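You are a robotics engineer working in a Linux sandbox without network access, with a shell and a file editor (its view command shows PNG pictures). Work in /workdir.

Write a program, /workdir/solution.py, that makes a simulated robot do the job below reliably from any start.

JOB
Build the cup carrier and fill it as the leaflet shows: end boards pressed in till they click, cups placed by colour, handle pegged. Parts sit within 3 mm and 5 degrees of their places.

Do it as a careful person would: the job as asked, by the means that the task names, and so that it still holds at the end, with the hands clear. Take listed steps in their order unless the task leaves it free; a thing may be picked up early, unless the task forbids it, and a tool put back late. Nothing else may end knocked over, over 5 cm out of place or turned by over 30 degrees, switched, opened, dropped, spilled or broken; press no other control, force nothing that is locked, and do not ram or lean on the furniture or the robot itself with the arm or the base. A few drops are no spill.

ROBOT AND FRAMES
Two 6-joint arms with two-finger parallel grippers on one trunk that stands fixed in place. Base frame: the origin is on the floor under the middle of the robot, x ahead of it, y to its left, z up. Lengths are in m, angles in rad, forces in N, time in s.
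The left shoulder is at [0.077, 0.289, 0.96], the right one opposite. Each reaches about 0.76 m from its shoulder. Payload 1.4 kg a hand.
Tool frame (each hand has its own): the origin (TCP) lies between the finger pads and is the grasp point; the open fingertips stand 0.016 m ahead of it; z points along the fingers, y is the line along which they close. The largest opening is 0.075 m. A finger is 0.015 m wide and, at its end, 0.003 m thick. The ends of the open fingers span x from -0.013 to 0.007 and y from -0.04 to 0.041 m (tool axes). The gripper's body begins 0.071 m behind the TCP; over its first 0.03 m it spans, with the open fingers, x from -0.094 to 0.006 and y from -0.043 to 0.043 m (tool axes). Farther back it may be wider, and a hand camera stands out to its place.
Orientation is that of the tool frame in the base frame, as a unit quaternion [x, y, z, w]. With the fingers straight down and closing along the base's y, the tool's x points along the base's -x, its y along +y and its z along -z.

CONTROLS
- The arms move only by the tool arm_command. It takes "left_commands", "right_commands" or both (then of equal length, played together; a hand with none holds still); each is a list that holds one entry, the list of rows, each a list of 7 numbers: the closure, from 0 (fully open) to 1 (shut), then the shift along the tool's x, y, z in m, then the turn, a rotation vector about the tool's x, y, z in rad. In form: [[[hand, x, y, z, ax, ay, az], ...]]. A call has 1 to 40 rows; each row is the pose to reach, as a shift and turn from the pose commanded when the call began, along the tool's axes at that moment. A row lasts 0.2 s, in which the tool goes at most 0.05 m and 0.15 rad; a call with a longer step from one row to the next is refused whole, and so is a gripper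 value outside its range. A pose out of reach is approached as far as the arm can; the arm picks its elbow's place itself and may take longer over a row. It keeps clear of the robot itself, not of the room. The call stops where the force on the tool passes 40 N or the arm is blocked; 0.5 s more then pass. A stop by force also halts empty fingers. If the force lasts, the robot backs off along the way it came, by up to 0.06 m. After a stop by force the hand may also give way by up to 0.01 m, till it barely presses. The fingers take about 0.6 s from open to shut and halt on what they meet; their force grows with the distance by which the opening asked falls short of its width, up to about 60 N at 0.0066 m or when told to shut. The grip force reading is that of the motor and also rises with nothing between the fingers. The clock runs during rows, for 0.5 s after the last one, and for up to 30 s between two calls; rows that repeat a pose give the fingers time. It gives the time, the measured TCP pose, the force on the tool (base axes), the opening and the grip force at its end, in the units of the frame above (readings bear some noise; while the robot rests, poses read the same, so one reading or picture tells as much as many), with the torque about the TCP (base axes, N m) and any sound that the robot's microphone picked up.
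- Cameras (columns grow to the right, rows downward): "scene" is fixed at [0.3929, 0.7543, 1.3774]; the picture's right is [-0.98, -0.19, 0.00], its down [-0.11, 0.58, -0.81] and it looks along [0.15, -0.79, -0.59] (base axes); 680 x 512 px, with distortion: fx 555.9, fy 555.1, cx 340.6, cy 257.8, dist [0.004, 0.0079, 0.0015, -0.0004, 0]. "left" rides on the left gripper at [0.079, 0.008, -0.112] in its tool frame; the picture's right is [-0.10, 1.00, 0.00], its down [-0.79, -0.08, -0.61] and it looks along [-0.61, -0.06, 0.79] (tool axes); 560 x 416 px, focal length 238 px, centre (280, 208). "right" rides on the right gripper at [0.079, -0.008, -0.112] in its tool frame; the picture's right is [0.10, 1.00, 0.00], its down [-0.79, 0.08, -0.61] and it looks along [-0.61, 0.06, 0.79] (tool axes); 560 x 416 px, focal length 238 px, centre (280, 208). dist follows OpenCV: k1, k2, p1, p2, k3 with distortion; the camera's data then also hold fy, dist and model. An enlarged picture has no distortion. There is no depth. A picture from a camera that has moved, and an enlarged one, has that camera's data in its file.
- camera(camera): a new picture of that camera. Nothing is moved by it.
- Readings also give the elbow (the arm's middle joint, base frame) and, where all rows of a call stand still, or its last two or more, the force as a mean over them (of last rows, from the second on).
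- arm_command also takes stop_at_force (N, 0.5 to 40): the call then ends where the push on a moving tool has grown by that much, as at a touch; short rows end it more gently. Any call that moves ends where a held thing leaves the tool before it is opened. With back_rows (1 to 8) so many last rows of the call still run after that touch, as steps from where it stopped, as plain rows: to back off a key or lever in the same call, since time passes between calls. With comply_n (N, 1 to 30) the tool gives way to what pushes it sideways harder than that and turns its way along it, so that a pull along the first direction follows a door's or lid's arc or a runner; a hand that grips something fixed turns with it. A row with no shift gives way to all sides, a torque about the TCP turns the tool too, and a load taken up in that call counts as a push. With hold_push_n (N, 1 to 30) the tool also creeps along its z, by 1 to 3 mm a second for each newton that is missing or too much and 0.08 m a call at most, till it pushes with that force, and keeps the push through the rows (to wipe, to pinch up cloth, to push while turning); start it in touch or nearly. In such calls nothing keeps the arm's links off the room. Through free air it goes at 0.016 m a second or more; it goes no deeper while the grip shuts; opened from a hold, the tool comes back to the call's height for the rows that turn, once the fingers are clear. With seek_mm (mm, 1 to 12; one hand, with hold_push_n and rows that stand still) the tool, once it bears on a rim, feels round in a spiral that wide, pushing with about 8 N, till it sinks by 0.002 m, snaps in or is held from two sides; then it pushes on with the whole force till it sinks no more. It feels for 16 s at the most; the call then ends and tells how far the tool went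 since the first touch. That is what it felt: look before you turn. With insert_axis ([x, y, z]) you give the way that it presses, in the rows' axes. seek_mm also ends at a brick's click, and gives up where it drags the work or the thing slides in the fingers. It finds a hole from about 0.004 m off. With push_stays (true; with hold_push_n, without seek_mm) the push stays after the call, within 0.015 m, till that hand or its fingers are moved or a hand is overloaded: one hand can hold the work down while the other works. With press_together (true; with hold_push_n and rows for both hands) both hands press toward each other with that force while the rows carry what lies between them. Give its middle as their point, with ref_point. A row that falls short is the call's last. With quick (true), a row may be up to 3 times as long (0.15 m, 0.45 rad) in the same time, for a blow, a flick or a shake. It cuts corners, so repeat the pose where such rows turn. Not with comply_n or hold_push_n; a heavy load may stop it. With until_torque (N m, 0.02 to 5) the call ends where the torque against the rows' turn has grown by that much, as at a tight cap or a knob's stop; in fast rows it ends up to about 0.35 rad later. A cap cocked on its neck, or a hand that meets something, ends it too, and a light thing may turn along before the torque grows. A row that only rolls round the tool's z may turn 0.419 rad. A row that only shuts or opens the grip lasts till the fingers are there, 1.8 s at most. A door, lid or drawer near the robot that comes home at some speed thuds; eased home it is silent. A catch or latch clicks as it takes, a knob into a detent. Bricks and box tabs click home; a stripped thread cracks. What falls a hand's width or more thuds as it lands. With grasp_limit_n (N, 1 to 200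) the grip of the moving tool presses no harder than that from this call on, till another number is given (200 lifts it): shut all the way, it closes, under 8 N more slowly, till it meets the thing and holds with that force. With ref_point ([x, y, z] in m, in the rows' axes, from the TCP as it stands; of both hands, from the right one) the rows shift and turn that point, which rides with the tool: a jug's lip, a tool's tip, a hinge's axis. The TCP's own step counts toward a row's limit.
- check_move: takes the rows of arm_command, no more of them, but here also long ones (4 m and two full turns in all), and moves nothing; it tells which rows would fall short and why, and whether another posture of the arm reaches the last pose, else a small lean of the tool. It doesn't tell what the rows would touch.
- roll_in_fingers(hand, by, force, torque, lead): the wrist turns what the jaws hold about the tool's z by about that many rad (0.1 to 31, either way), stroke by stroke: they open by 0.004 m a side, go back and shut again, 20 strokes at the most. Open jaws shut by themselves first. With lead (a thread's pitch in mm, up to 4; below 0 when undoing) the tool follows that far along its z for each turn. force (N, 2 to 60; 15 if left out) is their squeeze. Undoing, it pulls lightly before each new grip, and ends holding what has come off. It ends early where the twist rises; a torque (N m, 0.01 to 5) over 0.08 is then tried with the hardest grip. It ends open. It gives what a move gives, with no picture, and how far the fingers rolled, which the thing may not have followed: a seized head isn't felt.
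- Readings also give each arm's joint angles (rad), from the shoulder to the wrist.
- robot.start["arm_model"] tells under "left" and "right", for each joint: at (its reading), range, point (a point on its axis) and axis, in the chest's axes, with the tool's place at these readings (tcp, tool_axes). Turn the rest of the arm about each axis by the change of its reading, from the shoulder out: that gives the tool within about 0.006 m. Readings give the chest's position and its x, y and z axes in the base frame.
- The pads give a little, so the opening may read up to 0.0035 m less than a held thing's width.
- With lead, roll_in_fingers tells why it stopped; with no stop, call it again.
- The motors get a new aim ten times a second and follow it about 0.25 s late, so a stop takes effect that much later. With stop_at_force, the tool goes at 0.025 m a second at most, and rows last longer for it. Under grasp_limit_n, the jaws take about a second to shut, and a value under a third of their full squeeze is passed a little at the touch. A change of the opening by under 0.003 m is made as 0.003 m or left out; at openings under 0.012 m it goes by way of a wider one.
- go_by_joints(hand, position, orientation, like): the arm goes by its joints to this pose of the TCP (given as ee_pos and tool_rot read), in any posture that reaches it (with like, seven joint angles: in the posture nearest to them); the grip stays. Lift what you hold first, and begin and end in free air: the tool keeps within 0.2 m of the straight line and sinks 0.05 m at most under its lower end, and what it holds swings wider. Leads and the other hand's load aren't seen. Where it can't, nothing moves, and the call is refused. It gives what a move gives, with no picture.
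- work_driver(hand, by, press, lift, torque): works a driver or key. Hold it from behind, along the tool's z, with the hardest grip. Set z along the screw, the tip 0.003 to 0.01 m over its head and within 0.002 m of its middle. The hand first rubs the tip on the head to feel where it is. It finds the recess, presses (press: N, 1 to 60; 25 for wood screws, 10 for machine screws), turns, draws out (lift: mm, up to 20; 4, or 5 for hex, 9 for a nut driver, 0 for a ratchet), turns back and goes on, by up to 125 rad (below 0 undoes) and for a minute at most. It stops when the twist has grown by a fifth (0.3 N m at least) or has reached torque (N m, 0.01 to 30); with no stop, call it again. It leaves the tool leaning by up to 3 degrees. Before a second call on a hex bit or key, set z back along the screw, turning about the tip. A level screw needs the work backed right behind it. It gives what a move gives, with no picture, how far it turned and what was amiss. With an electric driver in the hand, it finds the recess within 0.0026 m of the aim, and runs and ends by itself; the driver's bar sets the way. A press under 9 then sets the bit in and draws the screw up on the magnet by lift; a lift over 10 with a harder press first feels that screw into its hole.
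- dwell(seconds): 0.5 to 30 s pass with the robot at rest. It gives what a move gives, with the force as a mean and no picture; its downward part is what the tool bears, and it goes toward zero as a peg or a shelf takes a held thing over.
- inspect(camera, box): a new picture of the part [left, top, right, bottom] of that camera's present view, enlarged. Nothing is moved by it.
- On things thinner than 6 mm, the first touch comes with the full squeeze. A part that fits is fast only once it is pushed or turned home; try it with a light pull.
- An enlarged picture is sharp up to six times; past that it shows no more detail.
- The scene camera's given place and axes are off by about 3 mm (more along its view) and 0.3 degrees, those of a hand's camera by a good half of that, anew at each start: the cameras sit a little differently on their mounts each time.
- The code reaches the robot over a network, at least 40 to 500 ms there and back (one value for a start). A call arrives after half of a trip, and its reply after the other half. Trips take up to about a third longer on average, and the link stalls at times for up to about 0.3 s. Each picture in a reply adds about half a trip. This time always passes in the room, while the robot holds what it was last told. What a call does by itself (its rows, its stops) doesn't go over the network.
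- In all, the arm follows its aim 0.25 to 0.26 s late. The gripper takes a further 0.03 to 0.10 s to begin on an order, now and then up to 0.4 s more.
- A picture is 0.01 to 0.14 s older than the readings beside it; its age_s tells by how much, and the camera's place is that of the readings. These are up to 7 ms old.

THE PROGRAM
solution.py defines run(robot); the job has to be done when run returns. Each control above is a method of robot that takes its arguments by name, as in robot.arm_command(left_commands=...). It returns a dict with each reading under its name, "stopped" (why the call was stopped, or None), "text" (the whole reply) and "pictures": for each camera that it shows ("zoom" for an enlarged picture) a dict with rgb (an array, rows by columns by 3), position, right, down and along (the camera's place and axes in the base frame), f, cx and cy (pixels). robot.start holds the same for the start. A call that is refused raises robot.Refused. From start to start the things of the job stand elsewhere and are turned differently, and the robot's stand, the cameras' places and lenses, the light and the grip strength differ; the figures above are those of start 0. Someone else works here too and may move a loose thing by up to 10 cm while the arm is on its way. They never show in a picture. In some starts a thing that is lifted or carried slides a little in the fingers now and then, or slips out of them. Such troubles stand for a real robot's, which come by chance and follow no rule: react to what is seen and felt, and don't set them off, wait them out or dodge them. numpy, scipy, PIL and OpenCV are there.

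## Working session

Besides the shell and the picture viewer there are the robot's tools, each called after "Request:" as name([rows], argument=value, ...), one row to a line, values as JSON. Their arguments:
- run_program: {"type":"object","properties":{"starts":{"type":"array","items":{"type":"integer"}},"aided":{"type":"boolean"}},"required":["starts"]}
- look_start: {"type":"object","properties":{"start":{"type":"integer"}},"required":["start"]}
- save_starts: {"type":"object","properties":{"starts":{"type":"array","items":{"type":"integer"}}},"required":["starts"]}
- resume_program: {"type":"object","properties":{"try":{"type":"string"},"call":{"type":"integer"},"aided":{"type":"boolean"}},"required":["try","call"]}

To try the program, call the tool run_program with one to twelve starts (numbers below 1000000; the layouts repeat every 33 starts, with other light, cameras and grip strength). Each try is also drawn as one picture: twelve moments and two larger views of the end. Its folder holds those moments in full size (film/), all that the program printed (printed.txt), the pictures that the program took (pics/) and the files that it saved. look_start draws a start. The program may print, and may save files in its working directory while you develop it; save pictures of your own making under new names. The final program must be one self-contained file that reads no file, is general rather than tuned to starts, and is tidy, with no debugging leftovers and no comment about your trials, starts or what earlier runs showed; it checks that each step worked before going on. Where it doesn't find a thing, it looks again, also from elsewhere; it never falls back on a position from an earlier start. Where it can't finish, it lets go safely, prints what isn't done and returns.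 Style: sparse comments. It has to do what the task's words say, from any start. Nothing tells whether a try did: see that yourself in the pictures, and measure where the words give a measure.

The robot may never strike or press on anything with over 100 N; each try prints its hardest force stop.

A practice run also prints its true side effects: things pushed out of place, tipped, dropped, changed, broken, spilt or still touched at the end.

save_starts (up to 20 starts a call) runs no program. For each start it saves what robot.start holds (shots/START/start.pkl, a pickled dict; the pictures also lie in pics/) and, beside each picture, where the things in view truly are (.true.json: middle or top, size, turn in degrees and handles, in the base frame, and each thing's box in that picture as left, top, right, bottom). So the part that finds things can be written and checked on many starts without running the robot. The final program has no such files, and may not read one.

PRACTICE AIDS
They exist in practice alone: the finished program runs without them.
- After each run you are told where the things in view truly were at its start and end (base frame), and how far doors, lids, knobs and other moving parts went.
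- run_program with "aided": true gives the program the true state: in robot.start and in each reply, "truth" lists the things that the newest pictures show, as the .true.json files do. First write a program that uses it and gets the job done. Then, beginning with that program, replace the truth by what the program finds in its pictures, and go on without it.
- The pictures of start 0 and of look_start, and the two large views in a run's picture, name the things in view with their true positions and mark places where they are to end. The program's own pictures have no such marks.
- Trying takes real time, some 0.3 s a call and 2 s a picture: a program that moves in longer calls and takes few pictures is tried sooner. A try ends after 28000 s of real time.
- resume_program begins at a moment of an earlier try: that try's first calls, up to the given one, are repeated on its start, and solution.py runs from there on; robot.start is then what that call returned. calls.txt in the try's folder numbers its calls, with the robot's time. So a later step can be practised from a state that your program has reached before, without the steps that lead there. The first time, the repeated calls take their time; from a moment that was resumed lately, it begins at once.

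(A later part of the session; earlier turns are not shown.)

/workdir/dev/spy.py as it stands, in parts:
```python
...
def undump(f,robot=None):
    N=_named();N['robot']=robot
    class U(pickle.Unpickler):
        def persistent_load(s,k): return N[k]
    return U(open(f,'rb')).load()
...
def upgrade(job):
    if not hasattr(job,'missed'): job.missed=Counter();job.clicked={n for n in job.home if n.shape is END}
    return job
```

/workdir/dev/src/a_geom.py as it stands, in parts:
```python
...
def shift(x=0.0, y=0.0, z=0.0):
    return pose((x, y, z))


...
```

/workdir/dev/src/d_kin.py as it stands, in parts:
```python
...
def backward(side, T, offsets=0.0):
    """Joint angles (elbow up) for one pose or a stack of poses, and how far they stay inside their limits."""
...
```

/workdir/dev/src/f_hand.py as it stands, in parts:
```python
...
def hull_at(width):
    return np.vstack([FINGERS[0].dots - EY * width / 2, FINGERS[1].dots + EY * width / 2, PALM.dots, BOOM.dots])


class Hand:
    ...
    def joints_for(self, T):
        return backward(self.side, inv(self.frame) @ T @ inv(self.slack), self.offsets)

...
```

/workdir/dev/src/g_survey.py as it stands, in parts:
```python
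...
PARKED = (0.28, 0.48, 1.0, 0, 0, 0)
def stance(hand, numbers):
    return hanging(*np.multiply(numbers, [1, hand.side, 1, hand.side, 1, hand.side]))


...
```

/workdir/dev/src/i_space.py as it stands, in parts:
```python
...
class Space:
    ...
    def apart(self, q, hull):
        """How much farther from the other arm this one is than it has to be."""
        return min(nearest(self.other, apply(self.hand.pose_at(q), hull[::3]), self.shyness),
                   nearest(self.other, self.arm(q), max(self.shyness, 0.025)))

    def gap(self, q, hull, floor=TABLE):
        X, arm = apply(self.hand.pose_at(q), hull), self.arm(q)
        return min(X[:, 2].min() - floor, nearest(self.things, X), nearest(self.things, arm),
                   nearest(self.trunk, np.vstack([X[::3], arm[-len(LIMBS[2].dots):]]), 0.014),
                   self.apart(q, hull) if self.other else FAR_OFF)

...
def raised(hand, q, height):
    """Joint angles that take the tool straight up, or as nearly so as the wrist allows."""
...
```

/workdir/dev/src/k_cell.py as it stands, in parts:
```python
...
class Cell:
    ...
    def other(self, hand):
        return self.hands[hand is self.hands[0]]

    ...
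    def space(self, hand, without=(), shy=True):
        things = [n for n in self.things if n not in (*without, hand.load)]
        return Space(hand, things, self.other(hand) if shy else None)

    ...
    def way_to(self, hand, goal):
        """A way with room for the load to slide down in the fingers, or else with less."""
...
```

```bash
cd /workdir/dev; cat src/i_space.py src/j_grasps.py
```

```text
# ---------------------------------------------------------------- where a hand can go

FAR_OFF = 0.03
TIGHT = 3.5 * MM


class Space:
    """How far a hand, with what it carries, stays from the things, the table and the rest of the robot."""

    def __init__(self, hand, things, other=None):
        self.hand, self.shyness = hand, 0.035
        self.things = tree_of(*(n.dots() for n in things))
        self.other = other and tree_of(*(n.dots() for n in other.body))
        self.trunk = tree_of(TRUNK.dots)

    def arm(self, q):
        return np.vstack([apply(T, s.dots) for s, T in zip(LIMBS, self.hand.limbs_at(q))])

    def apart(self, q, hull):
        """How much farther from the other arm this one is than it has to be."""
        return min(nearest(self.other, apply(self.hand.pose_at(q), hull[::3]), self.shyness),
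                   nearest(self.other, self.arm(q), max(self.shyness, 0.025)))

    def gap(self, q, hull, floor=TABLE):
        X, arm = apply(self.hand.pose_at(q), hull), self.arm(q)
        return min(X[:, 2].min() - floor, nearest(self.things, X), nearest(self.things, arm),
                   nearest(self.trunk, np.vstack([X[::3], arm[-len(LIMBS[2].dots):]]), 0.014),
                   self.apart(q, hull) if self.other else FAR_OFF)

    def passes(self, path, hull, least):
        legs = [np.linspace(a, b, int(abs(b - a) @ [30, 30, 25, 18, 15, 8]) + 2) for a, b in zip(path, path[1:])]
        return all(self.gap(q, hull) >= least for q in sorted(np.vstack([path[0], *legs]), key=lambda q: q[1] * 977 % 1))


def tree_of(*clouds):
    return cKDTree(np.vstack(clouds), balanced_tree=False, compact_nodes=False)


def nearest(tree, X, margin=0.0):
    bound = FAR_OFF + margin
    for points in (X[::13], X):
        bound = min(bound, tree.query(points, distance_upper_bound=bound)[0].min())
    return bound - margin


def raised(hand, q, height):
    """Joint angles that take the tool straight up, or as nearly so as the wrist allows."""
    T = shift(z=height) @ hand.pose_at(q)
    outward = np.cross(unit((T[:3, 3] - hand.limbs_at(q)[0][:3, 3]) * [1, 1, 0]), EZ)
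    tilts = [pose(T[:3, 3], pose(r=outward * a)[:3, :3] @ T[:3, :3]) for a in np.arange(0, 0.9, 0.03)]
    joints, margin = hand.joints_for(np.array(tilts))
    return joints[np.argmax(margin > 0.03)] if margin.max() > 0.03 else q


def route(space, start, goal, hull, margins=(0.025, 0.015, 0.008)):
    """A clear way as up to three legs of joint-space stations (up, across, down), or None."""
    random, gaps = np.random.default_rng(0), [space.gap(q, hull) for q in (start, goal)]
    columns = [[q] + [raised(space.hand, q, h) for h in (0.035, 0.07, 0.11, 0.15, 0.2)] for q in (start, goal)]
    for least in margins:
        if space.passes([start, goal], hull, least if min(gaps) > least else 0.012):
            return [], [goal], []
        ups, downs = ([column[:k + 1] for k, q in enumerate(column) if space.gap(q, hull) >= least
                       and space.passes(column[:k + 1], hull, min(0.6 * gap, gap - 2 * MM, least))]
                      for column, gap in zip(columns, gaps))
        pairs = sorted(itertools.product(ups, downs), key=lambda p: len(p[0]) + len(p[1]))
        for k, (up, down) in enumerate(pairs + pairs[::-1][:3] * 12):
            via = (up[-1] + down[-1]) / 2 + (k >= len(pairs)) * random.normal([0, -0.3, 0, 0.1, 0, 0], 0.25)
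            across = [np.clip(via, Q_LOW + [0.03, 0.03, 0.57, 0.03, 0.03, 0.03], Q_HIGH - 0.03), down[-1]]
            if space.passes([up[-1], *across], hull, least):
                return up[1:], across, down[-2::-1]
    return None
# ---------------------------------------------------------------- how each part is taken and put in

class Grasp:
    """The tool's pose on a part, its width there, and the openings for taking it and for leaving it in its seat."""

    def __init__(self, T, width, cost, fitting=True, *, spare):
        self.T, self.width, self.cost, self.fitting = T, width * MM, cost, fitting
        self.wide, self.narrow = (width + np.array(spare)) * MM


class Kind:
    """How a part is handled; lengths are in mm.

    `pinches` (x, z, closing axis, width) are where it may be taken from any side, `turns` is its symmetry,
    `mouths` are the distances from home at which it meets an opening, `push` is the force that seats it,
    `play` how loosely it then sits and `leeway` how far off any of its corners may end."""

    def __init__(self, grasps, pinches, spare, squeeze, turns, mouths, push, play, leeway, way=-EZ):
        self.grasps = [Grasp(*grasp, spare=spare) for grasp in grasps]
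        self.spare, self.squeeze = spare, squeeze
        self.turns = np.array([turn(z=2 * math.pi * k / turns) for k in range(turns)])
        self.mouths, self.push, self.way = np.array(mouths) * MM, push, way
        self.play, self.leeway = np.r_[np.array(play[:3]) * MM, np.array(play[3:]) * DEG], leeway * MM
        self.close_grasps = [Grasp(*grasp, spare=[spare[1]] * 2) for grasp in grasps]
        self.odd_grasps = [grasp for pinch in pinches for grasp in all_round(*pinch)]


def all_round(x, z, axis, width):
    site = shift(x * MM, 0, z * MM) @ {'x': turn(z=math.pi / 2), 'y': np.eye(4), 'z': turn(x=math.pi / 2)}[axis]
    return [Grasp(site @ turn(y=angle * DEG) @ turn(z=roll) @ shift(z=(depth - 16) * MM), width,
                  6 / (1 + depth / 2) + abs(x) / 50, False, spare=(13, 13))
            for angle in range(0, 360, 18) for roll in (0, math.pi) for depth in (0, 2.2, 5, 9)]


def by_the_tips(x, low, lean, heading=0):
    """A grasp whose lower fingertip corner is at the height `low`, with the tips' middle at x along its heading."""
    T = hanging(0, 0, 0, 0, lean)
    tips = apply(T, [[6.5 * MM, 0, 16 * MM], [-5 * MM, 0, 16 * MM]])
    return turn(z=heading * DEG) @ shift(x * MM - tips[:, 0].mean(), 0, low * MM - tips[:, 2].min()) @ T


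HOVER = 0.045
CUP = Kind([(by_the_tips(-3 + lean / 5, low, lean), 48.6, abs(lean - 12) / 20 + (low - 49) / 7)
            for low, leans in ((49, (0, 12, 25)), (56, (-12, 0, 12, 23, 34, 44))) for lean in leans]
           + [(by_the_tips(-3 + lean / 5, 50, lean), 48.6, lean / 20, False) for lean in (53, 62)],
           [(0, 22, 'y', 46), (0, 52, 'y', 48)], (18, 6), 25, 24, [42], 0, (2.5, 2.5, 0.5, 0.3, 0.3, 0), 1.7)
KINDS = {
    LONG: Kind([(by_the_tips(x, low, lean), 6, abs(x) / 30 + abs(lean - 5) / 25 + (low - 21) / 5)
                for x, low in ((0, 21), (-62, 26), (0, 28), (58, 26)) for lean in (-15, 0, 10, 20, 32, 42)],
               [(x, z, 'y', 6) for x in (0, 62) for z in (14, 36)] + [(95, 14, 'y', 6)]
               + [(x, 25, 'z', 50) for x in (0, 48, 77)],
               (18, 14), 200, 2, [8], 5, (0.8, 0.5, 0.7, 3, 0.4, 0.3), 2.8),
    CROSS: Kind([(by_the_tips(x - 6 + lean / 3 + (28 - low) / 2, low, lean), 8, 1 + abs(lean - 5) / 25 + (low - 21) / 4)
                 for x in (-31, 31) for low, leans in ((21, (-5, 5, 18)), (27, (-15, -5, 5, 18, 30, 42)))
                 for lean in leans]
                + [(by_the_tips(x, 22, lean), 8, 2, False) for x, lean in ((55, -10), (58, 0), (64, 15), (-55, 45))],
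                [(31, 14, 'y', 8), (31, 28, 'y', 8), (62, 31, 'y', 8), (0, 31, 'y', 8)]
                + [(x, 21, 'z', 42) for x in (16, 48, 70)],
                (10, 10), 200, 2, [42, 21], 8, (0.8, 0.6, 0.8, 1.5, 0.5, 0.5), 2.5),
    END: Kind([(by_the_tips(-4 + lean / 3, low, lean), 8, abs(lean - 5) / 20 + 0.3 * (low < 90))
               for low in (72, 96) for lean in (-15, -7, 0, 8, 16, 26)]
              + [(by_the_tips(-3 + lean / 4, 103, lean, 90), 37, 1.5 + abs(lean - 15) / 20)
                 for lean in (-10, 0, 10, 20, 30, 40)],
              [(31, 16, 'y', 8), (60, 40, 'y', 8), (25, 62, 'y', 8), (0, 100, 'y', 8), (0, 112, 'x', 37)],
              (13, 13), 200, 2, [42, 21, 8], 32, (0.5, 0.5, 0.7, 0.6, 0.3, 0.3), 3),
    BAR: Kind([(by_the_tips(-109 + lean / 30, -5.5, lean), 14, abs(lean - 35) / 15) for lean in (35, 42)]
              + [(by_the_tips(108, -5.5, lean, 180), 14, abs(lean) / 15) for lean in (-20, -10, 0, 10)]
              + [(by_the_tips(x, -5.5, lean), 14, abs(x) / 50 + lean / 30, False)
                 for x in (-100, -50, 0) for lean in (0, 15, 30, 42)],
              [(x, 0, axis, width) for x in (0, 50, 92) for axis, width in (('y', 14), ('z', 16))],
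              (22, 12), 200, 2, [219, 180, 33], 0, (4, 0.6, 0.7, 1.5, 0.3, 0.3), 2, EX),
    PEG: Kind([(hanging(0, 0, 19 * MM, 0, lean) @ shift(x=0.5 * MM, z=-11.5 * MM), 13.6, abs(lean) / 60)
               for lean in (-120, -105, -90, -72, -58, -48, -20, 0, 20, 40, 48, 58, 68, 78, 90, 105, 120)]
              + [(hanging(0, 0, 6 * MM, 0, lean) @ shift(z=-11.5 * MM), 13.6, 2, False) for lean in (90, -90, 120)]
              + [(hanging(0, 0, 0.5 * MM, -side * slant, 90) @ turn(z=side * math.pi / 2) @ shift(-2 * MM, 0, -12 * MM),
                  49, 3.5, False) for slant in (0, 30, 42) for side in (1, -1)],
              [(0, 12, 'y', 13.6)], (13, 8), 40, 24, [24], 0, (0.5, 0.5, 3, 1, 1, 0), 2),
    **{shape: CUP for shape in CUPS.values()}}

# The leaflet: where the parts go on the base, and the pegs on the bar.
PLACES = {
    LONG: [shift(0, y * MM, 6 * MM) for y in (-PITCH, 0, PITCH)],
    CROSS: [flat(x * MM, 0, math.pi / 2, 14 * MM) for x in (-31, 31)],
    END: [flat(x * MM, 0, math.pi / 2, 6 * MM) for x in (-93, 93)],
    **{CUPS[hue]: [shift(x * MM, 31 * MM, 14 * MM), shift(-x * MM, -31 * MM, 14 * MM)]
       for hue, x in (('blue', -PITCH), ('green', PITCH), ('white', 0))},
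    BAR: [shift(z=(6 + HOLE_Z) * MM)],
    PEG: [shift(x * MM, 0, 8 * MM) for x in (-PEG_X, PEG_X)]}


class Option:
    """One way to be at a part: its pose as the grasp takes it, and the joint angles along the stroke that leads there."""

    def __init__(self, part, joints, cost):
        self.part, self.joints, self.cost, self.gap = part, joints, cost, None


def alike(shape, poses):
    """All the poses that a part can't be told apart in; a lying peg is also taken a little from the side."""
    turns = KINDS[shape].turns
    if shape is PEG and poses[0][2, 2] < 0.7:
        level = [T @ turn(z=math.atan2(T[2, 1], T[2, 0])) for T in poses]
        return np.array([T @ turn(z=(half + roll) * DEG) for T in level for half in (0, 180) for roll in (0, -12, 12)])
    return np.array([T @ R for T in poses for R in turns])


def way_up(tool):
    """The steepest way up along which the fingers come off what is between them."""
    return unit(EZ - tool[..., 2:3, 1] * tool[..., :3, 1] - 0.01 * tool[..., :3, 2] * abs(tool[..., 2:3, 1]))


def strokes(shape, poses, grasp, fitting):
    """The tool's poses on its way to each of the part's poses, from home backward."""
    kind = KINDS[shape]
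    length = kind.mouths[0] + 0.02 if fitting else HOVER
    backs = length * (-poses[:, :3, :3] @ kind.way if fitting else way_up(poses @ grasp.T))
    tools = np.repeat((poses @ grasp.T)[:, None], int(length / 0.04) + 2, 1)
    tools[..., :3, 3] += np.linspace(0, 1, tools.shape[1])[:, None] * backs[:, None]
    return tools


def awkwardness(hand, tools):
    joints, margin = hand.joints_for(tools)
    margin, wrist = margin.min(-1), abs(joints[..., 4:] - [math.pi / 2, 0]).max(-2)
    return joints, np.where(margin > 0.06, 10 * np.maximum(0.3 - margin, 0) + wrist @ [0.8, 0.3], np.inf)


def tightness(gap):
    return np.inf if gap < TIGHT else 0.025 / gap - 0.025 / FAR_OFF


def lowness(height):
    return np.inf if height < -MM else 0.6 * max(0, 2 - height / MM)


def reach(spaces, shape, poses, fitting=False, only=None, grasps=None):
    """For each (hand, grasp) that can get at a part in one of these poses, the best way of doing so."""
    poses, grasps, found = alike(shape, poses), grasps or KINDS[shape].grasps, {}
    for space, grasp in [(s, g) for s in spaces for g in dict.fromkeys(grasps + [s.hand.grasp] * bool(s.hand.load))]:
        if fitting > grasp.fitting or (only is not None and (space.hand, grasp) not in only):
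            continue
        hull = hull_at(grasp.narrow if fitting else grasp.wide)
        choices = [Option(*o) for o in zip(poses, *awkwardness(space.hand, strokes(shape, poses, grasp, fitting)))]
        while (best := min(choices, key=lambda o: o.cost)).cost < np.inf and best.gap is None:
            best.cost += lowness(apply(best.part @ grasp.T, hull)[:, 2].min() - TABLE)
            best.gap = FAR_OFF
            for q in best.joints:
                if best.cost < np.inf and best.gap > TIGHT:
                    best.gap = min(best.gap, space.gap(q, hull, TABLE - 0.02))
            best.cost += tightness(best.gap)
        if best.cost < np.inf:
            found[space.hand, grasp] = best
    return found


def pair(picks, puts):
    """The best (cost, hand, grasp, pick, put) with one grasp for both."""
    plans = [(pick.cost + grasp.cost + puts[hand, grasp].cost, hand, grasp, pick, puts[hand, grasp])
             for (hand, grasp), pick in picks.items() if (hand, grasp) in puts]
    return min(plans, key=first, default=(np.inf, None, None, None, None))


def outlook(places, shape, T, partners, around=None):
    """For each of many places on the table, the least cost of getting at a part that is at T in its frame.

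    `partners` gives the (hand, grasp) in question and what each costs elsewhere; `around` holds what is in the way."""
    fitting, best, fixed = around is not None, np.full(len(places), np.inf), {}
    for (hand, grasp), extra in partners.items():
        tools = strokes(shape, alike(shape, [T]), grasp, fitting)
        if grasp not in fixed:
            hulls = [apply(tool, hull_at(grasp.narrow if fitting else grasp.wide)) for tool in tools[:, 0]]
            fixed[grasp] = np.array([tightness(nearest(around, X)) if fitting else lowness(X[:, 2].min())
                                     for X in hulls])
        clear = fixed[grasp] < np.inf
        if clear.any():
            costs = awkwardness(hand, places[:, None, None] @ tools[clear][:, [0, -1]])[1] + fixed[grasp][clear]
            best = np.minimum(best, costs.min(1) + grasp.cost + extra)
    return best


class Floor:
    """How much room the things and the table's edges leave at each spot of the table."""

    def __init__(self, things, bounds):
        self.bounds = bounds
        self.tree = tree_of(np.unique(np.round(np.vstack([n.dots() for n in things])[:, :2] / CELL), axis=0) * CELL)

    def room(self, places, outline):
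        X = np.einsum('pij,kj->pki', places[:, :2, :3], outline) + places[:, None, :2, 3]
        edges = np.minimum(X - self.bounds[0], self.bounds[1] - X).min((1, 2)) + 0.008
        return np.minimum(self.tree.query(X, distance_upper_bound=0.08)[0].min(1), edges)

    def places(self, bounds, gap, yaws, outline, least):
        spots = itertools.product(*(np.arange(lo, hi, gap) for lo, hi in np.transpose(bounds)), yaws)
        places = np.array([flat(*spot) for spot in spots])
        return places[self.room(places, outline) > least]


def sparse(X, gap):
    return X[np.unique(np.round(X[:, :2] / gap), axis=0, return_index=True)[1]]
```

```bash
cd /workdir/dev; cat src/f_hand.py; cat src/d_kin.py
```

```text
# ---------------------------------------------------------------- one arm with its hand and camera

OPEN = 0.075
LASH = np.array([2.1, 2.0, 0.8, 0.0, 0.9, 0.8]) * 1e-3
STIFFNESS = np.array([80.0, 80, 80, 20, 20, 20])
FRICTION = np.array([4.9, 3, 7, 5.3, 7.2, 6.6]) * 1e-3
FRICTION_PER_REACH = np.array([0, 25, 0, 0, 0, 0]) * 1e-3
CLOSE_ENOUGH = np.array([1.0, 1.2, 1.5, 2, 3, 3]) * 1e-3
SHAKE, SHAKE_PERIODS = np.array([2.2, 1.6, 2.2, 3, 3, 3]), np.array([4.3, 3.4, 5.2, 3.8, 4.7, 3.1])
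ERRORS = np.r_[[0.003] * 3, 0.007, 0.007, 0.003, 0.01, 0.015, 0.015, [0.04] * 3, [0.0014] * 3, [0.002] * 3]


def hull_at(width):
    return np.vstack([FINGERS[0].dots - EY * width / 2, FINGERS[1].dots + EY * width / 2, PALM.dots, BOOM.dots])


class Hand:
    """Keeps the tool's true pose, from the readings and what the pictures showed to be amiss with them."""

    def __init__(self, robot, name, side):
        self.robot, self.name, self.side = robot, name, side
        self.tool = Node(name, play=spread(2.5, 2.5, 0.4, 0.4))
        self.eye = Node('camera', parent=self.tool)
        self.fingers = [Node('finger', shape, parent=self.tool) for shape in FINGERS]
        self.gripper = self.fingers + [Node('palm', shape, parent=self.tool) for shape in (PALM, BOOM)]
        self.limbs = [Node('limb', shape) for shape in LIMBS]
        self.body = self.gripper + self.limbs
        self.frame, self.offsets, self.slack = np.eye(4), np.zeros(6), np.eye(4)
        self.way, self.push = np.zeros(6), np.zeros(3)
        self.sag = np.zeros(6)
        self.closure, self.load, self.grasp, self.cloth = 0.0, None, None, None
        self.heard, self.adrift = '', False
        self.read(robot.start)
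        self.goal, self.aim = self.q, self.tool.T
        picture = robot.start['pictures'][name]
        self.mount = self.eye.T = inv(self.tool.T) @ camera_pose(picture)
        self.lens = View(picture, self.eye, self.gripper[:3], np.zeros(3))
        self.lens.rgb = None  #DBG

    def set_errors(self, errors):
        errors, shoulder = errors * ERRORS, shift(0.06, 0.3 * self.side, 0.96)
        self.frame, self.offsets = shoulder @ untwist(errors[:6]) @ inv(shoulder), errors[6:12]
        self.eye.T = self.mount @ untwist(errors[12:])

    def pose_at(self, q):
        return self.frame @ forward(self.side, q + self.offsets) @ self.slack

    def joints_for(self, T):
        return backward(self.side, inv(self.frame) @ T @ inv(self.slack), self.offsets)

    def limbs_at(self, q):
        return [self.frame @ F for F in links(self.side, q + self.offsets)[1:4]]

    def read(self, reply):
        """The joint readings are coarse, so the tool's pose is used to sharpen them."""
        q = np.delete(reply[self.name + '_joint angles'], 2)
        T = pose(reply[self.name + '_ee_pos'], Rotation.from_quat(reply[self.name + '_tool_rot']).as_matrix())
        F, weight = forward(self.side, q), np.array([6, 6, 6, 1, 1, 1])
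        miss = np.r_[T[:3, 3] - F[:3, 3], twist(T @ inv(F))[3:]]
        J = joint_rates(self.side, q) * weight[:, None]
        self.q = q + np.linalg.solve(J.T @ J + np.eye(6), J.T @ (miss * weight)) - LASH * self.way
        self.width = float(reply[self.name + '_grip_width'])
        self.force = np.array(reply[self.name + '_ft_force'])
        self.refresh()

    def refresh(self):
        self.tool.T = self.pose_at(self.q)
        for finger, side in zip(self.fingers, (-1, 1)):
            finger.T = shift(y=side * self.width / 2)
        for limb, T in zip(self.limbs, self.limbs_at(self.q)):
            limb.T = T

    def trust(self):
        """Takes the tool's pose, as a fit has left it, for the true one."""
        self.slack = self.slack @ inv(self.pose_at(self.q)) @ self.tool.T

    def ghost(self, q):
        """The arm and hand as they would stand at these joint angles."""
        return ([Node(n.name, n.shape, self.pose_at(q) @ n.T) for n in self.gripper]
                + [Node('limb', shape, T) for shape, T in zip(LIMBS, self.limbs_at(q))])

    def jump(self, T):
        """Goes by the robot's own path to a pose as it is read; for free air only."""
        q = backward(self.side, T)[0]
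        self.way = np.where(abs(q - self.goal) > 0.03, np.sign(q - self.goal), self.way)
        self.read(self.robot.go_by_joints(hand=self.name, position=T[:3, 3].tolist(), like=np.insert(q, 2, 0).tolist(),
                                          orientation=Rotation.from_matrix(T[:3, :3]).as_quat().tolist()))
        self.goal, self.aim, self.adrift = q, T, False

    def send(self, poses, **options):
        rows, last = [], self.aim
        for T in poses:
            step = twist(inv(last) @ T)
            n = int(max(norm(step[:3]) / 0.048, norm(step[3:]) / 0.14)) + 1
            rows += [between(last, T, (k + 1) / n) for k in range(n)]
            last = T
        for k in range(0, len(rows), 40):
            self.play([self.aim] + rows[k:k + 40], options)

    def play(self, poses, options):
        rows = [[self.closure, *twist(inv(poses[0]) @ T).tolist()] for T in poses[1:]]
        reply = self.robot.arm_command(**{self.name + '_commands': [rows]}, **options)
        self.aim, stopped = poses[-1], reply['stopped']
        self.read(reply)
        self.heard += ' '.join(line for line in reply['text'].splitlines() if line.startswith('heard'))
        spy_reply(self, reply)  #DBG
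        if stopped:
            self.aim = forward(self.side, self.q)
        elif short := re.search(r'out of reach.*?\(row (\d+): ([^;]*);(?: short by ([\d.]+) m)?', reply['text']):
            reached, asked = poses[int(short[1]) - 1:][:2]
            self.aim = between(asked, reached, min(1, float(short[3] or 1) / (norm((asked - reached)[:3, 3]) + 1e-6)))
            stopped = short[2]
        if stopped:
            self.goal, self.push, self.adrift = self.q, np.zeros(3), True
        if self.load and ('left the tool' in reply['text'] or self.width < 0.5 * self.grasp.width):
            raise Upset(f'the {self.load.name} slipped out of the {self.name} hand', self.load)
        if stopped:
            raise Stopped(f'the {self.name} arm was stopped: {stopped}')

    def friction(self, q):
        return FRICTION + FRICTION_PER_REACH * norm(joint_rates(self.side, q)[:3, 0])

    def command(self, q, push):
        q = q + self.sag + joint_rates(self.side, q)[:3].T @ push / STIFFNESS
        return forward(self.side, np.clip(q, Q_LOW + 0.004, Q_HIGH - 0.004))

    def shake(self, push, vigour=1.0, rows=12):
        """Jiggles all joints just past their friction while pushing lightly, so that a part slips into its seat."""
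        t = np.arange(1, rows + 1)[:, None]
        waves = np.sin(2 * math.pi * t / SHAKE_PERIODS + 1e4 * self.q) * np.minimum(np.minimum(t, rows - t) / 2, 1)
        self.push, self.way = np.array(push, float), np.zeros(6)
        self.send([self.command(self.goal + w * vigour * SHAKE * self.friction(self.goal), self.push) for w in waves])

    def drive(self, path, pace=1.0, push=(0, 0, 0), free=True):
        """Eases the joints along a path, leading them by what friction holds back and by what `push` (N) needs."""
        path = np.vstack([self.q if free else self.goal, path])
        path = np.vstack([path[0]] + [np.linspace(a, b, int(abs(b - a).max() / 0.05) + 2)[1:]
                                      for a, b in zip(path, path[1:])])
        poses = [forward(self.side, q) for q in path]
        steps = np.array([twist(inv(a) @ b) for a, b in zip(poses, poses[1:])])
        effort = np.r_[0, np.cumsum(np.maximum(norm(steps[:, :3], axis=1) / 0.035, norm(steps[:, 3:], axis=1) / 0.1)
                                    + 1e-9)] / pace
        u = np.linspace(0, 1, int(max(1.5 * effort[-1], norm(push - self.push) / 2.5)) + 3)[1:]
        u = u * u * (3 - 2 * u)
        rows = np.array([np.interp(u * effort[-1], effort, column) for column in path.T]).T
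        aims, run = [], np.zeros(6)
        for q, change, s in zip(rows, np.diff(np.vstack([path[0], rows]), axis=0), u):
            self.way = np.clip(self.way + change / 2e-3, -1, 1)
            run = np.where(run * change >= 0, run, 0) + change
            drag = self.friction(q) * np.sign(run) * (abs(run) > CLOSE_ENOUGH)
            aims.append(self.command(q + drag, self.push + s * (push - self.push)))
        self.goal, self.push = path[-1], np.array(push, float)
        before = self.q  #DBG
        self.send(aims)
        spy_move(self, before, drag, pace, free)  #DBG
        if free:
            self.sag = self.sag + [0.25, 0.45, 0.45, 0.45, 0.25, 0.25] * np.clip(self.goal - self.q, -0.012, 0.012) * (drag != 0)
            self.sag = np.clip(self.sag, -0.03, 0.03)

    def straight(self, T, start):
        start = self.pose_at(start)
        count = int(norm(T[:3, 3] - start[:3, 3]) / 0.01) + 1
        q = self.joints_for(np.array([between(start, T, (k + 1) / count) for k in range(count)]))[0]
        return np.clip(q, Q_LOW, Q_HIGH)

    def slide(self, T, pace=0.3, push=(0, 0, 0), free=True):
        self.drive(self.straight(T, self.q if free else self.goal), pace, push, free)

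    def relax(self):
        self.goal = self.q
        self.drive(self.q, free=False)

    def press(self, push):
        self.drive(self.goal, push=push, free=False)

    def open(self, width):
        self.closure = float(np.clip(1 - width / OPEN, 0, 1))
        self.send([self.aim] * 2)

    def shut(self, force):
        self.closure = 1.0
        self.send([self.aim] * 5, grasp_limit_n=force)

    def view(self, focus=None, hiders=()):
        """A picture, enlarged about the points `focus` as far as the camera has them in view."""
        size = self.lens.size
        uv = np.array([[0, 0], size]) if focus is None else np.clip(self.lens.project(focus), 0, size)
        part = max((np.ptp(uv, axis=0) + 24) / size)
        if part > 0.9:
            picture = self.robot.camera(camera=self.name)['pictures'][self.name]
        else:
            half = max(part, 0.25) * size / 2
            middle = np.clip((uv.min(0) + uv.max(0)) / 2, half, size - half)
            box = np.round(np.r_[middle - half, middle + half]).astype(int).tolist()
            picture = self.robot.inspect(camera=self.name, box=box)['pictures']['zoom']
        view = View(picture, self.eye, [*self.lens.body, *hiders], self.cloth)
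        view.zoom, self.cloth = view.f / self.lens.f, view.cloth
        return view
# ---------------------------------------------------------------- the arm's joints

Q_LOW = np.array([-2.583, -1.536, 0.035, -1.536, 0.035, -2.059])
Q_HIGH = np.array([3.019, 2.059, 3.054, 1.536, 3.107, 2.059])
UPPER_ARM, FOREARM, FOREARM_BEND = 0.264, math.hypot(0.245, 0.06), math.atan2(0.06, 0.245)
WRIST_LINK, WRIST = 0.074, np.array([-0.044, 0.0, -0.1663])
STRETCHED = math.cos(0.31)


def links(side, q):
    """The frames of the six joints and the tool's pose; side is 1 for the left arm, -1 for the right."""
    steps = [(shift(0.06, 0.3 * side, 0.96), turn(z=-side * q[0])), (shift(x=0.02), turn(y=q[1])),
             (shift(z=UPPER_ARM), turn(y=q[2] - math.pi / 2)), (shift(0.245, 0, 0.06), turn(y=q[3] - math.pi / 2)),
             (shift(z=-WRIST_LINK), turn(x=side * (q[4] - math.pi / 2))), (np.eye(4), turn(z=side * q[5]))]
    frames = list(itertools.accumulate((a @ b for a, b in steps), np.matmul))
    return frames + [frames[-1] @ DOWN @ pose(-WRIST)]


def forward(side, q):
    return links(side, q)[-1]


def joint_rates(side, q):
    frames = links(side, q)
    axes = np.array([sign * F[:3, k] for F, k, sign in zip(frames, (2, 1, 1, 1, 0, 2), (-side, 1, 1, 1, side, side))])
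    arms = frames[-1][:3, 3] - np.array([F[:3, 3] for F in frames[:6]])
    return np.r_[np.cross(axes, arms).T, axes.T]


def off_shelf(x, z):
    """The distance from the shelf on which the arms stand."""
    return np.hypot(np.maximum(x - 0.162, 0), np.maximum(z - 0.86, 0))


def backward(side, T, offsets=0.0):
    """Joint angles (elbow up) for one pose or a stack of poses, and how far they stay inside their limits."""
    R = T[..., :3, :3]
    x, y, z = np.moveaxis(T[..., :3, 3] + R @ WRIST - [0.06, 0.3 * side, 0.96], -1, 0)
    az = np.arctan2(y, x)
    c, s = np.cos(az)[..., None], np.sin(az)[..., None]
    M = R @ DOWN[:3, :3]
    radial, sideways, up = c * M[..., 0, :] + s * M[..., 1, :], c * M[..., 1, :] - s * M[..., 0, :], M[..., 2, :]
    pitch = np.arctan2(radial[..., 2], up[..., 2])
    r, h = np.hypot(x, y) - 0.02 + WRIST_LINK * np.sin(pitch), z + WRIST_LINK * np.cos(pitch)
    cos_elbow = (r * r + h * h - UPPER_ARM ** 2 - FOREARM ** 2) / (2 * UPPER_ARM * FOREARM)
    elbow = np.arccos(np.clip(cos_elbow, -1, STRETCHED))
    q2 = np.arctan2(r, h) - np.arctan2(FOREARM * np.sin(elbow), UPPER_ARM + FOREARM * np.cos(elbow))
    q3 = elbow + FOREARM_BEND
    true = np.stack([-side * az, q2, q3, pitch + math.pi - q2 - q3,
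                     math.pi / 2 - side * np.arcsin(np.clip(sideways[..., 2], -1, 1)),
                     side * np.arctan2(sideways[..., 0], sideways[..., 1])], -1)
    q = true - offsets
    inside = np.minimum(np.minimum(q, true) - Q_LOW, Q_HIGH - np.maximum(q, true)).min(-1)
    palm = T[..., :3, 3] + R @ [-0.044, 0, -0.07]
    room = np.minimum.reduce([off_shelf(0.06 + (r + 0.02) * c[..., 0], 0.96 + h) - 0.048,
                              off_shelf(0.06 + x, 0.96 + z) - 0.04, off_shelf(palm[..., 0], palm[..., 2]) - 0.045])
    return q, np.minimum.reduce([inside, 3 * (STRETCHED - 0.007 - cos_elbow), 10 * room])
```

```bash
cd /workdir/dev; cat spy.py live.py exp40.py t88.py off2.py build.py; for s in 67 74; do tail -32 ../runs/032_start$s/log.txt | cut -c1-220; done
```

```text
import os,time,pickle,io
def spy(*a): print('  .',*a,flush=True)
def spy_reply(hand,reply): pass
def spy_look(*a): pass
def spy_fit(*a): pass
def checkpoint(*a): pass
def tw(T): d=twist(T); return np.round(np.r_[d[:3]*1e3,d[3:]/DEG],1)
def _named():
    G=globals();N={k:v for k,v in G.items() if isinstance(v,Shape) or (isinstance(v,type) and k in('Node','View','Hand','Job','Stock','Cell','Grasp','Option'))}
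    for k in('FINGERS','LIMBS'): N.update({f'{k}{i}':s for i,s in enumerate(G[k])})
    N.update({f'g{j}_{i}':g for j,k in enumerate(KINDS.values()) for i,g in enumerate(k.grasps)})
    N.update({f'o{j}_{i}':g for j,k in enumerate(KINDS.values()) for i,g in enumerate(k.close_grasps+k.odd_grasps)})
    N.update({'cup'+k:s for k,s in CUPS.items()});return N
def dump(obj,f):
    ids={id(v):k for k,v in _named().items()}
    class P(pickle.Pickler):
        def persistent_id(s,o): return 'robot' if hasattr(type(o),'is_robot') and not isinstance(o,type) else ids.get(id(o))
    with open(f,'wb') as o: P(o).dump(obj)
def undump(f,robot=None):
    N=_named();N['robot']=robot
    class U(pickle.Unpickler):
        def persistent_load(s,k): return N[k]
    return U(open(f,'rb')).load()
def draw(view,nodes,hiders,sc=2,fit=None,gain=.7):
    im=cv2.resize((255*(view.rgb/255.)**gain).astype(np.uint8),None,fx=sc,fy=sc,interpolation=cv2.INTER_CUBIC)
    for o in ([o for o in fit.lines if o.view is view] if fit else [Outline(view,n,hiders,7) for n in nodes]):
        if not len(o.X):continue
        uv=o.locate()
        if not fit:o.aim()
        for i,(u,a,s) in enumerate(zip(uv,o.along,o.span)):
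            col=(0,255,255) if not fit else (0,255,0) if o.hold[i]>.4 else (255,0,255)
            p,q=[tuple(np.round(((u+k*a*s*.15+.5)*sc-.5)*16).astype(int)) for k in (-1,1)]
            cv2.line(im,p,q,col,1,cv2.LINE_AA,4)
    return im
def spy_move(*a): pass
def spy_views(*a): pass
def upgrade(job):
    if not hasattr(job,'missed'): job.missed=Counter();job.clicked={n for n in job.home if n.shape is END}
    return job
np.set_printoptions(legacy='1.25',precision=4,suppress=True,linewidth=200)
class Proxy:
    is_robot=True;truth=[]
    def __init__(s,r): s.r,s.start,s.Refused,s.n,s.t=r,r.start,r.Refused,0,0
    def __getattr__(s,k):
        def f(**a):
            s.n+=1;out=getattr(s.r,k)(**a);s.t=out.get('time_s',s.t);s.truth=(s.truth+[out['truth']])[-2:] if 'truth' in out and k in('camera','inspect') else s.truth;return out
        return f
def spy(*a):
    with open('log.txt','a') as f: print(f'{PX.n} {PX.t:.0f}s',*a,file=f)
def spy_reply(hand,reply):
    t=[l for l in reply['text'].splitlines() if not l.startswith(('left_','right_','time_s','chest','left joints','right joints'))]
    if t: spy('   reply',hand.name,' | '.join(t)[:260])
def spy_look(job,views,*a):
    for v in views: v.tones={}
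    dump((job,views,*a),f'look{PX.n:04d}.pkl')
def spy_fit(job,views,fit,subject):
    with open('truth.pkl','ab') as f: pickle.dump(dict(n=PX.n,truth=PX.truth[-len(views):],subject=job.things.index(subject),held=[job.things.index(h.load) for h in job.hands if h.load],est=[(n.name,n.world(),n.middle(),n.chain()[-1] is job.base.parent) for n in job.things]),f)
    ims=[draw(v,None,None,1,fit) for v in views];h=max(i.shape[0] for i in ims)
    cv2.imwrite(f'look{PX.n:04d}.jpg',np.hstack([np.pad(i,((0,h-i.shape[0]),(0,0),(0,0))) for i in ims])[...,::-1])
def checkpoint(job): spy('checkpoint');dump((job,PX.n),f'ck{PX.n:04d}.pkl')
def spy_move(h,before,drag,pace,free):
    with open('moves.pkl','ab') as f: pickle.dump(dict(n=PX.n,side=h.side,q0=before,q=h.q,goal=h.goal,drag=drag,sag=h.sag.copy(),push=h.push,pace=pace,free=free,load=h.load and h.load.name,force=h.force),f)
_run=run
def run(robot):
    global PX
    PX=Proxy(robot);t=time.time()
    try:
        if RESUME:
            job,PX.n=undump(RESUME,PX);upgrade(job);Job.__init__=lambda s,r:s.__dict__.update(job.__dict__);Job.begin=lambda s:None;_run(PX)
        else: _run(PX)
    except Exception as e:
        import traceback;spy(traceback.format_exc());print('EXC',repr(e))
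    spy('end',round(time.time()-t),round(time.process_time()))
def spy_views(views,family,known):
    cv2.imwrite(f'look{PX.n:04d}.jpg',draw(views[-1],family,family+known,1)[...,::-1])
    for v in views: v.tones={}
    dump((views,family,known),f'find{PX.n:04d}.pkl')
# practice only: lets plates go after the lift, stops after the end boards
_take=Job.take;_begin=Job.begin
def begin(s):
    _begin(s);s.steps=s.steps[:3];s.rng=np.random.default_rng(int(abs(s.base.world()[0,3])*1e7)%100000)
    s.todo={LONG:int(s.rng.integers(3)),CROSS:int(s.rng.integers(2)),END:int(s.rng.integers(2))}
def take(s,part,hand,grasp,pick):
    inrack=part.parent.seat is not None
    _take(s,part,hand,grasp,pick)
    if inrack and part.shape in s.todo:
        s.todo[part.shape]-=1
        if s.todo[part.shape]==-1:
            side=s.rng.choice([-1,1]);W=part.world()
            hand.slide(W@shift(y=side*s.rng.uniform(.003,.007))@turn(x=-side*s.rng.uniform(3,8)*DEG,z=s.rng.normal()*2*DEG)@inv(W)@hand.tool.T)
            hand.closure=.65;hand.send([hand.aim]*3);spy('INJECT',part.name,side)
            raise Upset(f'the {part.name} was let go',part)
Job.take=take;Job.begin=begin;Job.touch_up=lambda s:None
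from off2 import *
import dbg
J,_=undump(sys.argv[1]);upgrade(J);J.__class__=Dry;J.out='';t=time.time()
for h in J.hands: h.robot=None
if len(sys.argv)>3 and sys.argv[3]!='v':
    part=[n for n in J.things if n.parent.name=='foot' and n.shape in (LONG,CROSS,END)][0] if 0 else None
try: J.work()
except Failed as e: J.out+=' FAILED '+str(e)
print(J.out,f'({time.time()-t:.0f}s)')
from off import *
VERB=len(sys.argv)>2
if not VERB: spy=lambda *a:None;import dbg;dbg.spy=spy
class Dry(Job):
    def go(s,hand,q):
        s.make_room(hand,[q]);p=s.way_to(hand,q)
        if p is None: s.park(s.other(hand));p=s.way_to(hand,q)
        if p is None: s.out+='(noway)'
        hand.q=hand.goal=q;hand.refresh()
    def park(s,h): h.q=h.goal=backward(h.side,stance(h,PARKED))[0];h.refresh()
    def take(s,part,hand,grasp,pick):
        hand.width=grasp.wide;s.go(hand,pick.joints[-1]);s.c=pick.cost+grasp.cost;part.T=inv(part.parent.world())@hand.tool.T@inv(grasp.T);s.hold(part,hand,grasp);hand.width=grasp.width
    def touch_up(s): return {}
    def put(s,hand,o,seat):
        s.go(hand,o.joints[-1]);p=hand.load;host=s.host(p.shape);p.parent=seat;s.drags=0;p.T=np.eye(4);hand.load=None
        s.out+=f' {p.name}{hand.name[0]}{s.c+o.cost:.0f}'
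    def set_down(s,hand,o):
        s.go(hand,o.joints[-1]);p=hand.load;rest=RESTS[p.shape][0][0]
        p.parent=Node('foot',T=flat(*o.part[:2,3],yaw_of(o.part) if p.shape is not PEG else math.atan2(*o.part[1::-1,2])),play=LOOSE);p.T=rest;hand.load=None
        s.out+=f' ~{p.name}{hand.name[0]}{s.c+o.cost:.0f}'
    def drag(s,handle,hand,grasp,pick,st):
        s.go(hand,pick.joints[-1]);hand.q=hand.joints_for(shift(z=HOVER)@st[-1]@inv(st[0])@pick.part@grasp.T)[0];hand.refresh()
        s.base.parent.T=st[-1];s.out+=f' [{st[-1][0,3]:.2f},{st[-1][1,3]:.2f},{wrap(yaw_of(st[-1])/DEG-90,180)+90:.0f}]'
    def hand_over(s,giver,joints,grasp,spin,start):
        part,taker=giver.load,s.other(giver);s.park(taker);s.go(giver,joints);taker.width=grasp.wide
        if s.way_to(taker,start) is None: s.out+='(noway-taker)'
        taker.q=taker.goal=taker.joints_for(part.world()@spin@grasp.T)[0];taker.refresh();part.T=part.T@spin;s.hold(part,taker,grasp);taker.width=grasp.width
        giver.load=None;giver.width=giver.grasp.wide;giver.q=giver.joints_for(giver.tool.T@shift(z=-HOVER))[0];giver.refresh()
        if s.way_to(giver,backward(giver.side,stance(giver,PARKED))[0]) is None: s.out+='(noway-giver)'
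        s.park(giver);s.out+=' HANDOVER'
    def sweep(s,bar,hand,joints,T):
        s.go(hand,joints[0]);hand.q=joints[-1];hand.refresh();bar.parent.T=T@inv(bar.T);s.out+=' RAKE'+hand.name[0]
def dry(n):
    H,S=world(n);J=Dry.__new__(Dry);J.hands=H;J.things=S.things;J.base=S.base;J.bar=S.bar
    E=pickle.load(open('env.pkl','rb'))[n];J.bounds=E['bounds'];J.things.append(loose('leaflet',LEAFLET,E['leaflet']))
    if E['stand'] is not None: J.things.append(loose('stand',STAND,E['stand']))
    if os.path.exists(f'st{n}.pkl'):
        for p,T in zip(S.pegs,[T for k,T in pickle.load(open(f'st{n}.pkl','rb'))['T'] if k=='peg']): p.T=RESTS[PEG][int(T[2,2]>.5)][0];p.parent.T=T@inv(p.T)
    J.clicked,J.fallen,J.lost,J.missed=set(),set(),[],Counter();J.cups,J.pegs,J.off,J.drags,J.troubles,J.mends=S.cups,S.pegs,{},0,Counter(),Counter();J.steps=[S.plates[:3],S.plates[3:5],S.plates[5:],S.cups,[S.bar],S.pegs];B=S.base.world()
    J.out=f'{n:2d} [{B[0,3]:.2f},{B[1,3]:.2f},{wrap(yaw_of(B)/DEG-90,180)+90:.0f}]';t=time.time()
    try: J.work()
    except Failed as e: J.out+=' FAILED '+str(e)
    print(J.out,f'({time.time()-t:.0f}s)',flush=True);return J
if __name__=='__main__':
    for n in eval(sys.argv[1]): dry(n)
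import glob,sys
src=[open(f).read().strip('\n') for f in sorted(glob.glob('/workdir/dev/src/*.py'))]
text='\n\n\n'.join(src)+'\n'
if 'final' in sys.argv:
    text=''.join(l for l in text.splitlines(True) if '#DBG' not in l)
else:
    r=[a for a in sys.argv[1:] if a.endswith('.pkl')]
    text+=f'\nRESUME={r[0] if r else None!r}\n'+open('/workdir/dev/spy.py').read()+open('/workdir/dev/live.py').read()+''.join(open(a).read() for a in sys.argv[1:] if a.endswith('.py'))
compile(text,'solution.py','exec')
open('/workdir/solution.py','w').write(text);print(len(text.splitlines()),'lines')
67 140s travel right [1, 2, 2]
71 151s look [1.2] [0.81] 17 [-0.9 -1.8  3.1  0.8 -0.3 -0.4] [1.19, 1.23] 0.84 [0.84]
73 153s look [1.7] [0.82] 13 [ 0.1  1.   0.3 -0.  -0.2 -0.1] [1.22, 1.22] 0.81 [0.81]
78 159s at [-2.   1.7 -0.5 -0.4 -0.   0.2]
79 161s shut 0.0488 [-1.8  1.2 -0.2 -0.3 -0.   0.2]
80 163s checkpoint
80 163s handover 5.6 [ 56.    0.   42.9   0.  170.    0. ] [ 0.984   0.3277  2.4777 -0.7916  1.4674 -1.7125] [ 0.4387  0.4561  1.5674  0.8312  1.046  -0.1334]
80 163s travel right [1, 2, 2]
85 182s travel left [0, 1, 0]
88 186s look [1.9, 1.5] [0.7, 0.84] 18 [ 1.4  0.3 -0.5 -0.7  0.5 -0.1] [ 1.4  4.3  1.1 -0.9  0.2 -0.1] [0.98, 1.14, 1.13] 0.74 [0.62, 0.82]
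91 190s look [1.7, 1.5] [0.69, 0.83] 3 [ 0.4  0.5  0.   0.3 -0.1  0. ] [-0.2  0.5  0.2 -0.3 -0.1 -0.2] [1.13, 1.13, 1.13] 0.73 [0.67, 0.8]
92 193s at [-1.3  0.1 -1.3  0.3 -0.3  0.4]
93 195s shut 0.0052 [-1.6 -0.2 -1.1  0.2 -0.4 -0.2]
96 199s UPSET the right hand has no clear way back
96 199s checkpoint
96 199s PLAN long slat left True 3.9 [ 56.    0.   42.9   0.  170.    0. ] None 0.018011311806822184 [0.4562 1.105  0.9194 1.0018 1.6428 0.6558]
96 199s UPSET the right hand has no clear way back
96 199s checkpoint
96 199s UPSET the right hand has no clear way back
96 199s checkpoint
96 199s UPSET the right hand has no clear way back
96 199s checkpoint
96 199s UPSET the right hand has no clear way back
96 199s checkpoint
96 199s UPSET the right hand has no clear way back
96 199s checkpoint
96 199s UPSET the right hand has no clear way back
96 199s checkpoint
98 216s    reply left heard: thud
99 218s travel left [0, 1, 0]
100 223s travel right [1, 2, 0]
103 235s end 480 74
60 119s look [1.2] [0.75] 14 [-0.1  0.4  2.3  0.6 -0.4 -0.3] [1.15, 1.15] 0.81 [0.81]
62 120s look [1.7] [0.76] 6 [ 0.1  0.8  0.2 -0.   0.1  0.1] [1.14, 1.15] 0.77 [0.77]
66 126s at [ 1.  -4.   1.3  0.4  0.2  0.2]
67 128s shut 0.049 [ 0.2 -2.7  0.   0.5  0.4 -0.1]
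68 130s checkpoint
68 130s handover 6.5 [ 56.    0.   42.9   0.  170.    0. ] [ 1.0618  0.3887  2.408  -0.7731  2.0952 -1.7539] [ 0.5303  0.5997  1.3148  0.8164  0.854  -0.6235]
68 130s travel left [0, 1, 0]
69 136s travel right [2, 2, 0]
73 151s travel left [0, 1, 0]
76 156s look [1.9, 1.5] [0.79, 0.75] 7 [ 1.5 -0.9 -1.4 -0.2  0.1 -0.1] [ 0.1  1.7  1.7 -0.3  0.2 -0.3] [1.14, 1.13] 0.75 [0.75, 0.75]
79 160s look [1.7, 1.5] [0.76, 0.75] 11 [0.6 1.  2.5 0.2 0.  0. ] [-1.1 -0.1 -0.   0.2  0.  -0.3] [1.09, 1.12] 0.74 [0.75, 0.73]
81 163s at [-1.  -0.6 -1.  -0.1 -0.3  0.2]
82 165s shut 0.0051 [-0.4 -0.5 -0.2 -0.  -0.3  0.2]
85 169s UPSET the right hand has no clear way back
85 169s checkpoint
85 169s PLAN long slat left True 4.0 [ 56.    0.   42.9   0.  170.    0. ] None 0.018011311806822323 [0.4153 1.0683 0.9812 0.9508 1.6833 0.656 ]
85 169s UPSET the right hand has no clear way back
85 169s checkpoint
85 169s UPSET the right hand has no clear way back
85 169s checkpoint
85 169s UPSET the right hand has no clear way back
85 169s checkpoint
85 169s UPSET the right hand has no clear way back
85 169s checkpoint
85 169s UPSET the right hand has no clear way back
85 169s checkpoint
85 169s UPSET the right hand has no clear way back
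85 169s checkpoint
85 169s travel left [0, 2, 5]
91 201s travel left [0, 1, 0]
92 206s travel right [0, 1, 0]
94 216s end 428 66
```

```bash
cd /workdir/dev; pgrep -af python | head; cat > t90.py <<'E'
from off2 import *
for spec in sys.argv[1].split(','):
    run,n=spec.split(':')
    J,_=undump(f'../runs/{run}/ck{n}.pkl');upgrade(J)
    giver=[h for h in J.hands if not h.load][0];taker=J.other(giver)
    sp=J.space(giver);hull=hull_at(giver.width)
    print(run,giver.name,'w',round(giver.width,3),'q',giver.q,'gap',round(sp.gap(giver.q,hull),4),'apart',round(sp.apart(giver.q,hull),4), 'z',giver.tool.T[:3,2].round(2))
    for d in (0.02,0.04,0.06,0.08,0.1):
        q,m=giver.joints_for(giver.tool.T@shift(z=-d))
        print('   back',d,round(float(m),2),round(sp.gap(q,hull),4),round(sp.apart(q,hull),4),end=';')
    print()
    for d in (0.035,0.07,0.11):
        q=raised(giver,giver.q,d);print('   up',d,round(sp.gap(q,hull),4),round(sp.apart(q,hull),4),end=';')
    print()
    print('   taker can park',J.way_to(taker,backward(taker.side,stance(taker,PARKED))[0]) is not None)
E
for s in 68 72 75 76 77; do grep -m1 "no clear way back" ../runs/032_start$s/log.txt; done; cat src/g_survey.py
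```

```text
195 386s UPSET the left hand has no clear way back
276 582s UPSET the left hand has no clear way back
411 940s UPSET the right hand has no clear way back
371 770s UPSET the right hand has no clear way back
127 273s UPSET the left hand has no clear way back
# ---------------------------------------------------------------- the first look round

SURVEY = [(0.35, 0.10, 1.01, -10, 6, 0), (0.44, 0.12, 1.04, -15, 28, 0), (0.46, 0.30, 1.04, 0, 28, 0),
          (0.36, 0.34, 1.01, 5, 0, 0), (0.42, 0.24, 0.98, -90, 12, 0), (0.40, 0.12, 1.0, 60, 0, -20),
          (0.33, 0.36, 1.0, -50, 35, 0)]
PARKED = (0.28, 0.48, 1.0, 0, 0, 0)


def stance(hand, numbers):
    return hanging(*np.multiply(numbers, [1, hand.side, 1, hand.side, 1, hand.side]))


def calibrate(hands, base, sightings):
    """Fits the arms' errors and the base's place to sightings (hand, joints, camera pose from the base, doubt)."""
    start = base.T
    weights = [np.linalg.cholesky(inv(0.3 * doubt + np.diag(spread(0.4, 0.4, 0.07, 0.07) ** 2))).T
               for *_, doubt in sightings]

    def misses(x):
        for hand, errors in zip(hands, x[3:].reshape(2, -1)):
            hand.set_errors(errors)
        base.T = start @ flat(*x[:3] * 0.03, 0)
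        return np.r_[np.concatenate([keep * W @ twist(inv(base.T @ seen) @ hand.pose_at(q) @ hand.eye.T)
                                     for (hand, q, seen, _), W, keep in zip(sightings, weights, kept)]), x]

    kept, x = np.ones(len(sightings)), np.zeros(3 + 2 * len(ERRORS))
    while True:
        x = least_squares(misses, x, method='lm', ftol=1e-3).x
        errors = norm(misses(x)[:-len(x)].reshape(-1, 6), axis=1)
        spy('calibration', errors.round(1), round(x @ x))  #DBG
        if errors.max() < 6:
            return kept.sum(), x @ x
        kept[errors.argmax()] = 0


def sighting(hand, q, view, base):
    fit = Fit([view], [base], [base], {view.eye: spread(15, 15, 2, 2)})
    if evidence([view], [base], [base], fit) > 0.65 and fit.support([base])[1] > 40:
        return [(hand, q, inv(base.T) @ view.eye.T, fit.covariance)]
    return []


def survey(hands, base):
    """Takes pictures all over the table, and learns from the base in them how each arm is off."""
    shots, sightings = [], []
    for hand in hands:
        hand.slack = np.eye(4)
        hand.jump(stance(hand, PARKED))
    for hand in hands:
        for numbers in SURVEY:
            hand.jump(stance(hand, numbers))
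            shots.append((hand, hand.q, hand.view().freeze()))
        hand.jump(stance(hand, PARKED))
    for hand in hands:
        for _, q, view in (shot for shot in shots if shot[0] is hand):
            found = Node('base', BASE)
            if search([view], found, [found], [], ANYWHERE * [0.8, 0.45], 0.014, math.pi, spread(15, 15, 4, 5), 3) > 0.75:
                if not sightings:
                    base.T = flat(*found.T[:2, 3], yaw_of(found.T))
                found.T = found.T @ turn(z=0 if found.T[:, 0] @ base.T[:, 0] > 0 else math.pi)
                sightings += sighting(hand, q, view, found)
            if sum(s[0] is hand for s in sightings) > 1:
                break
    for final in (False, False, True):
        if len({s[0] for s in sightings}) < 2:
            return None
        kept, strain = calibrate(hands, base, sightings)
        for hand, q, view in shots:
            view.eye.T = hand.pose_at(q) @ hand.eye.T
        if not final:
            sightings = [s for shot in shots for s in sighting(*shot, base)]
    for hand in hands:
        hand.refresh()
    fair = kept >= max(7, len(sightings) - 2) and strain < 90 and min(
        sum(s[0] is hand for s in sightings) for hand in hands) > 2
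    return [view for *_, view in shots] if fair else None
```

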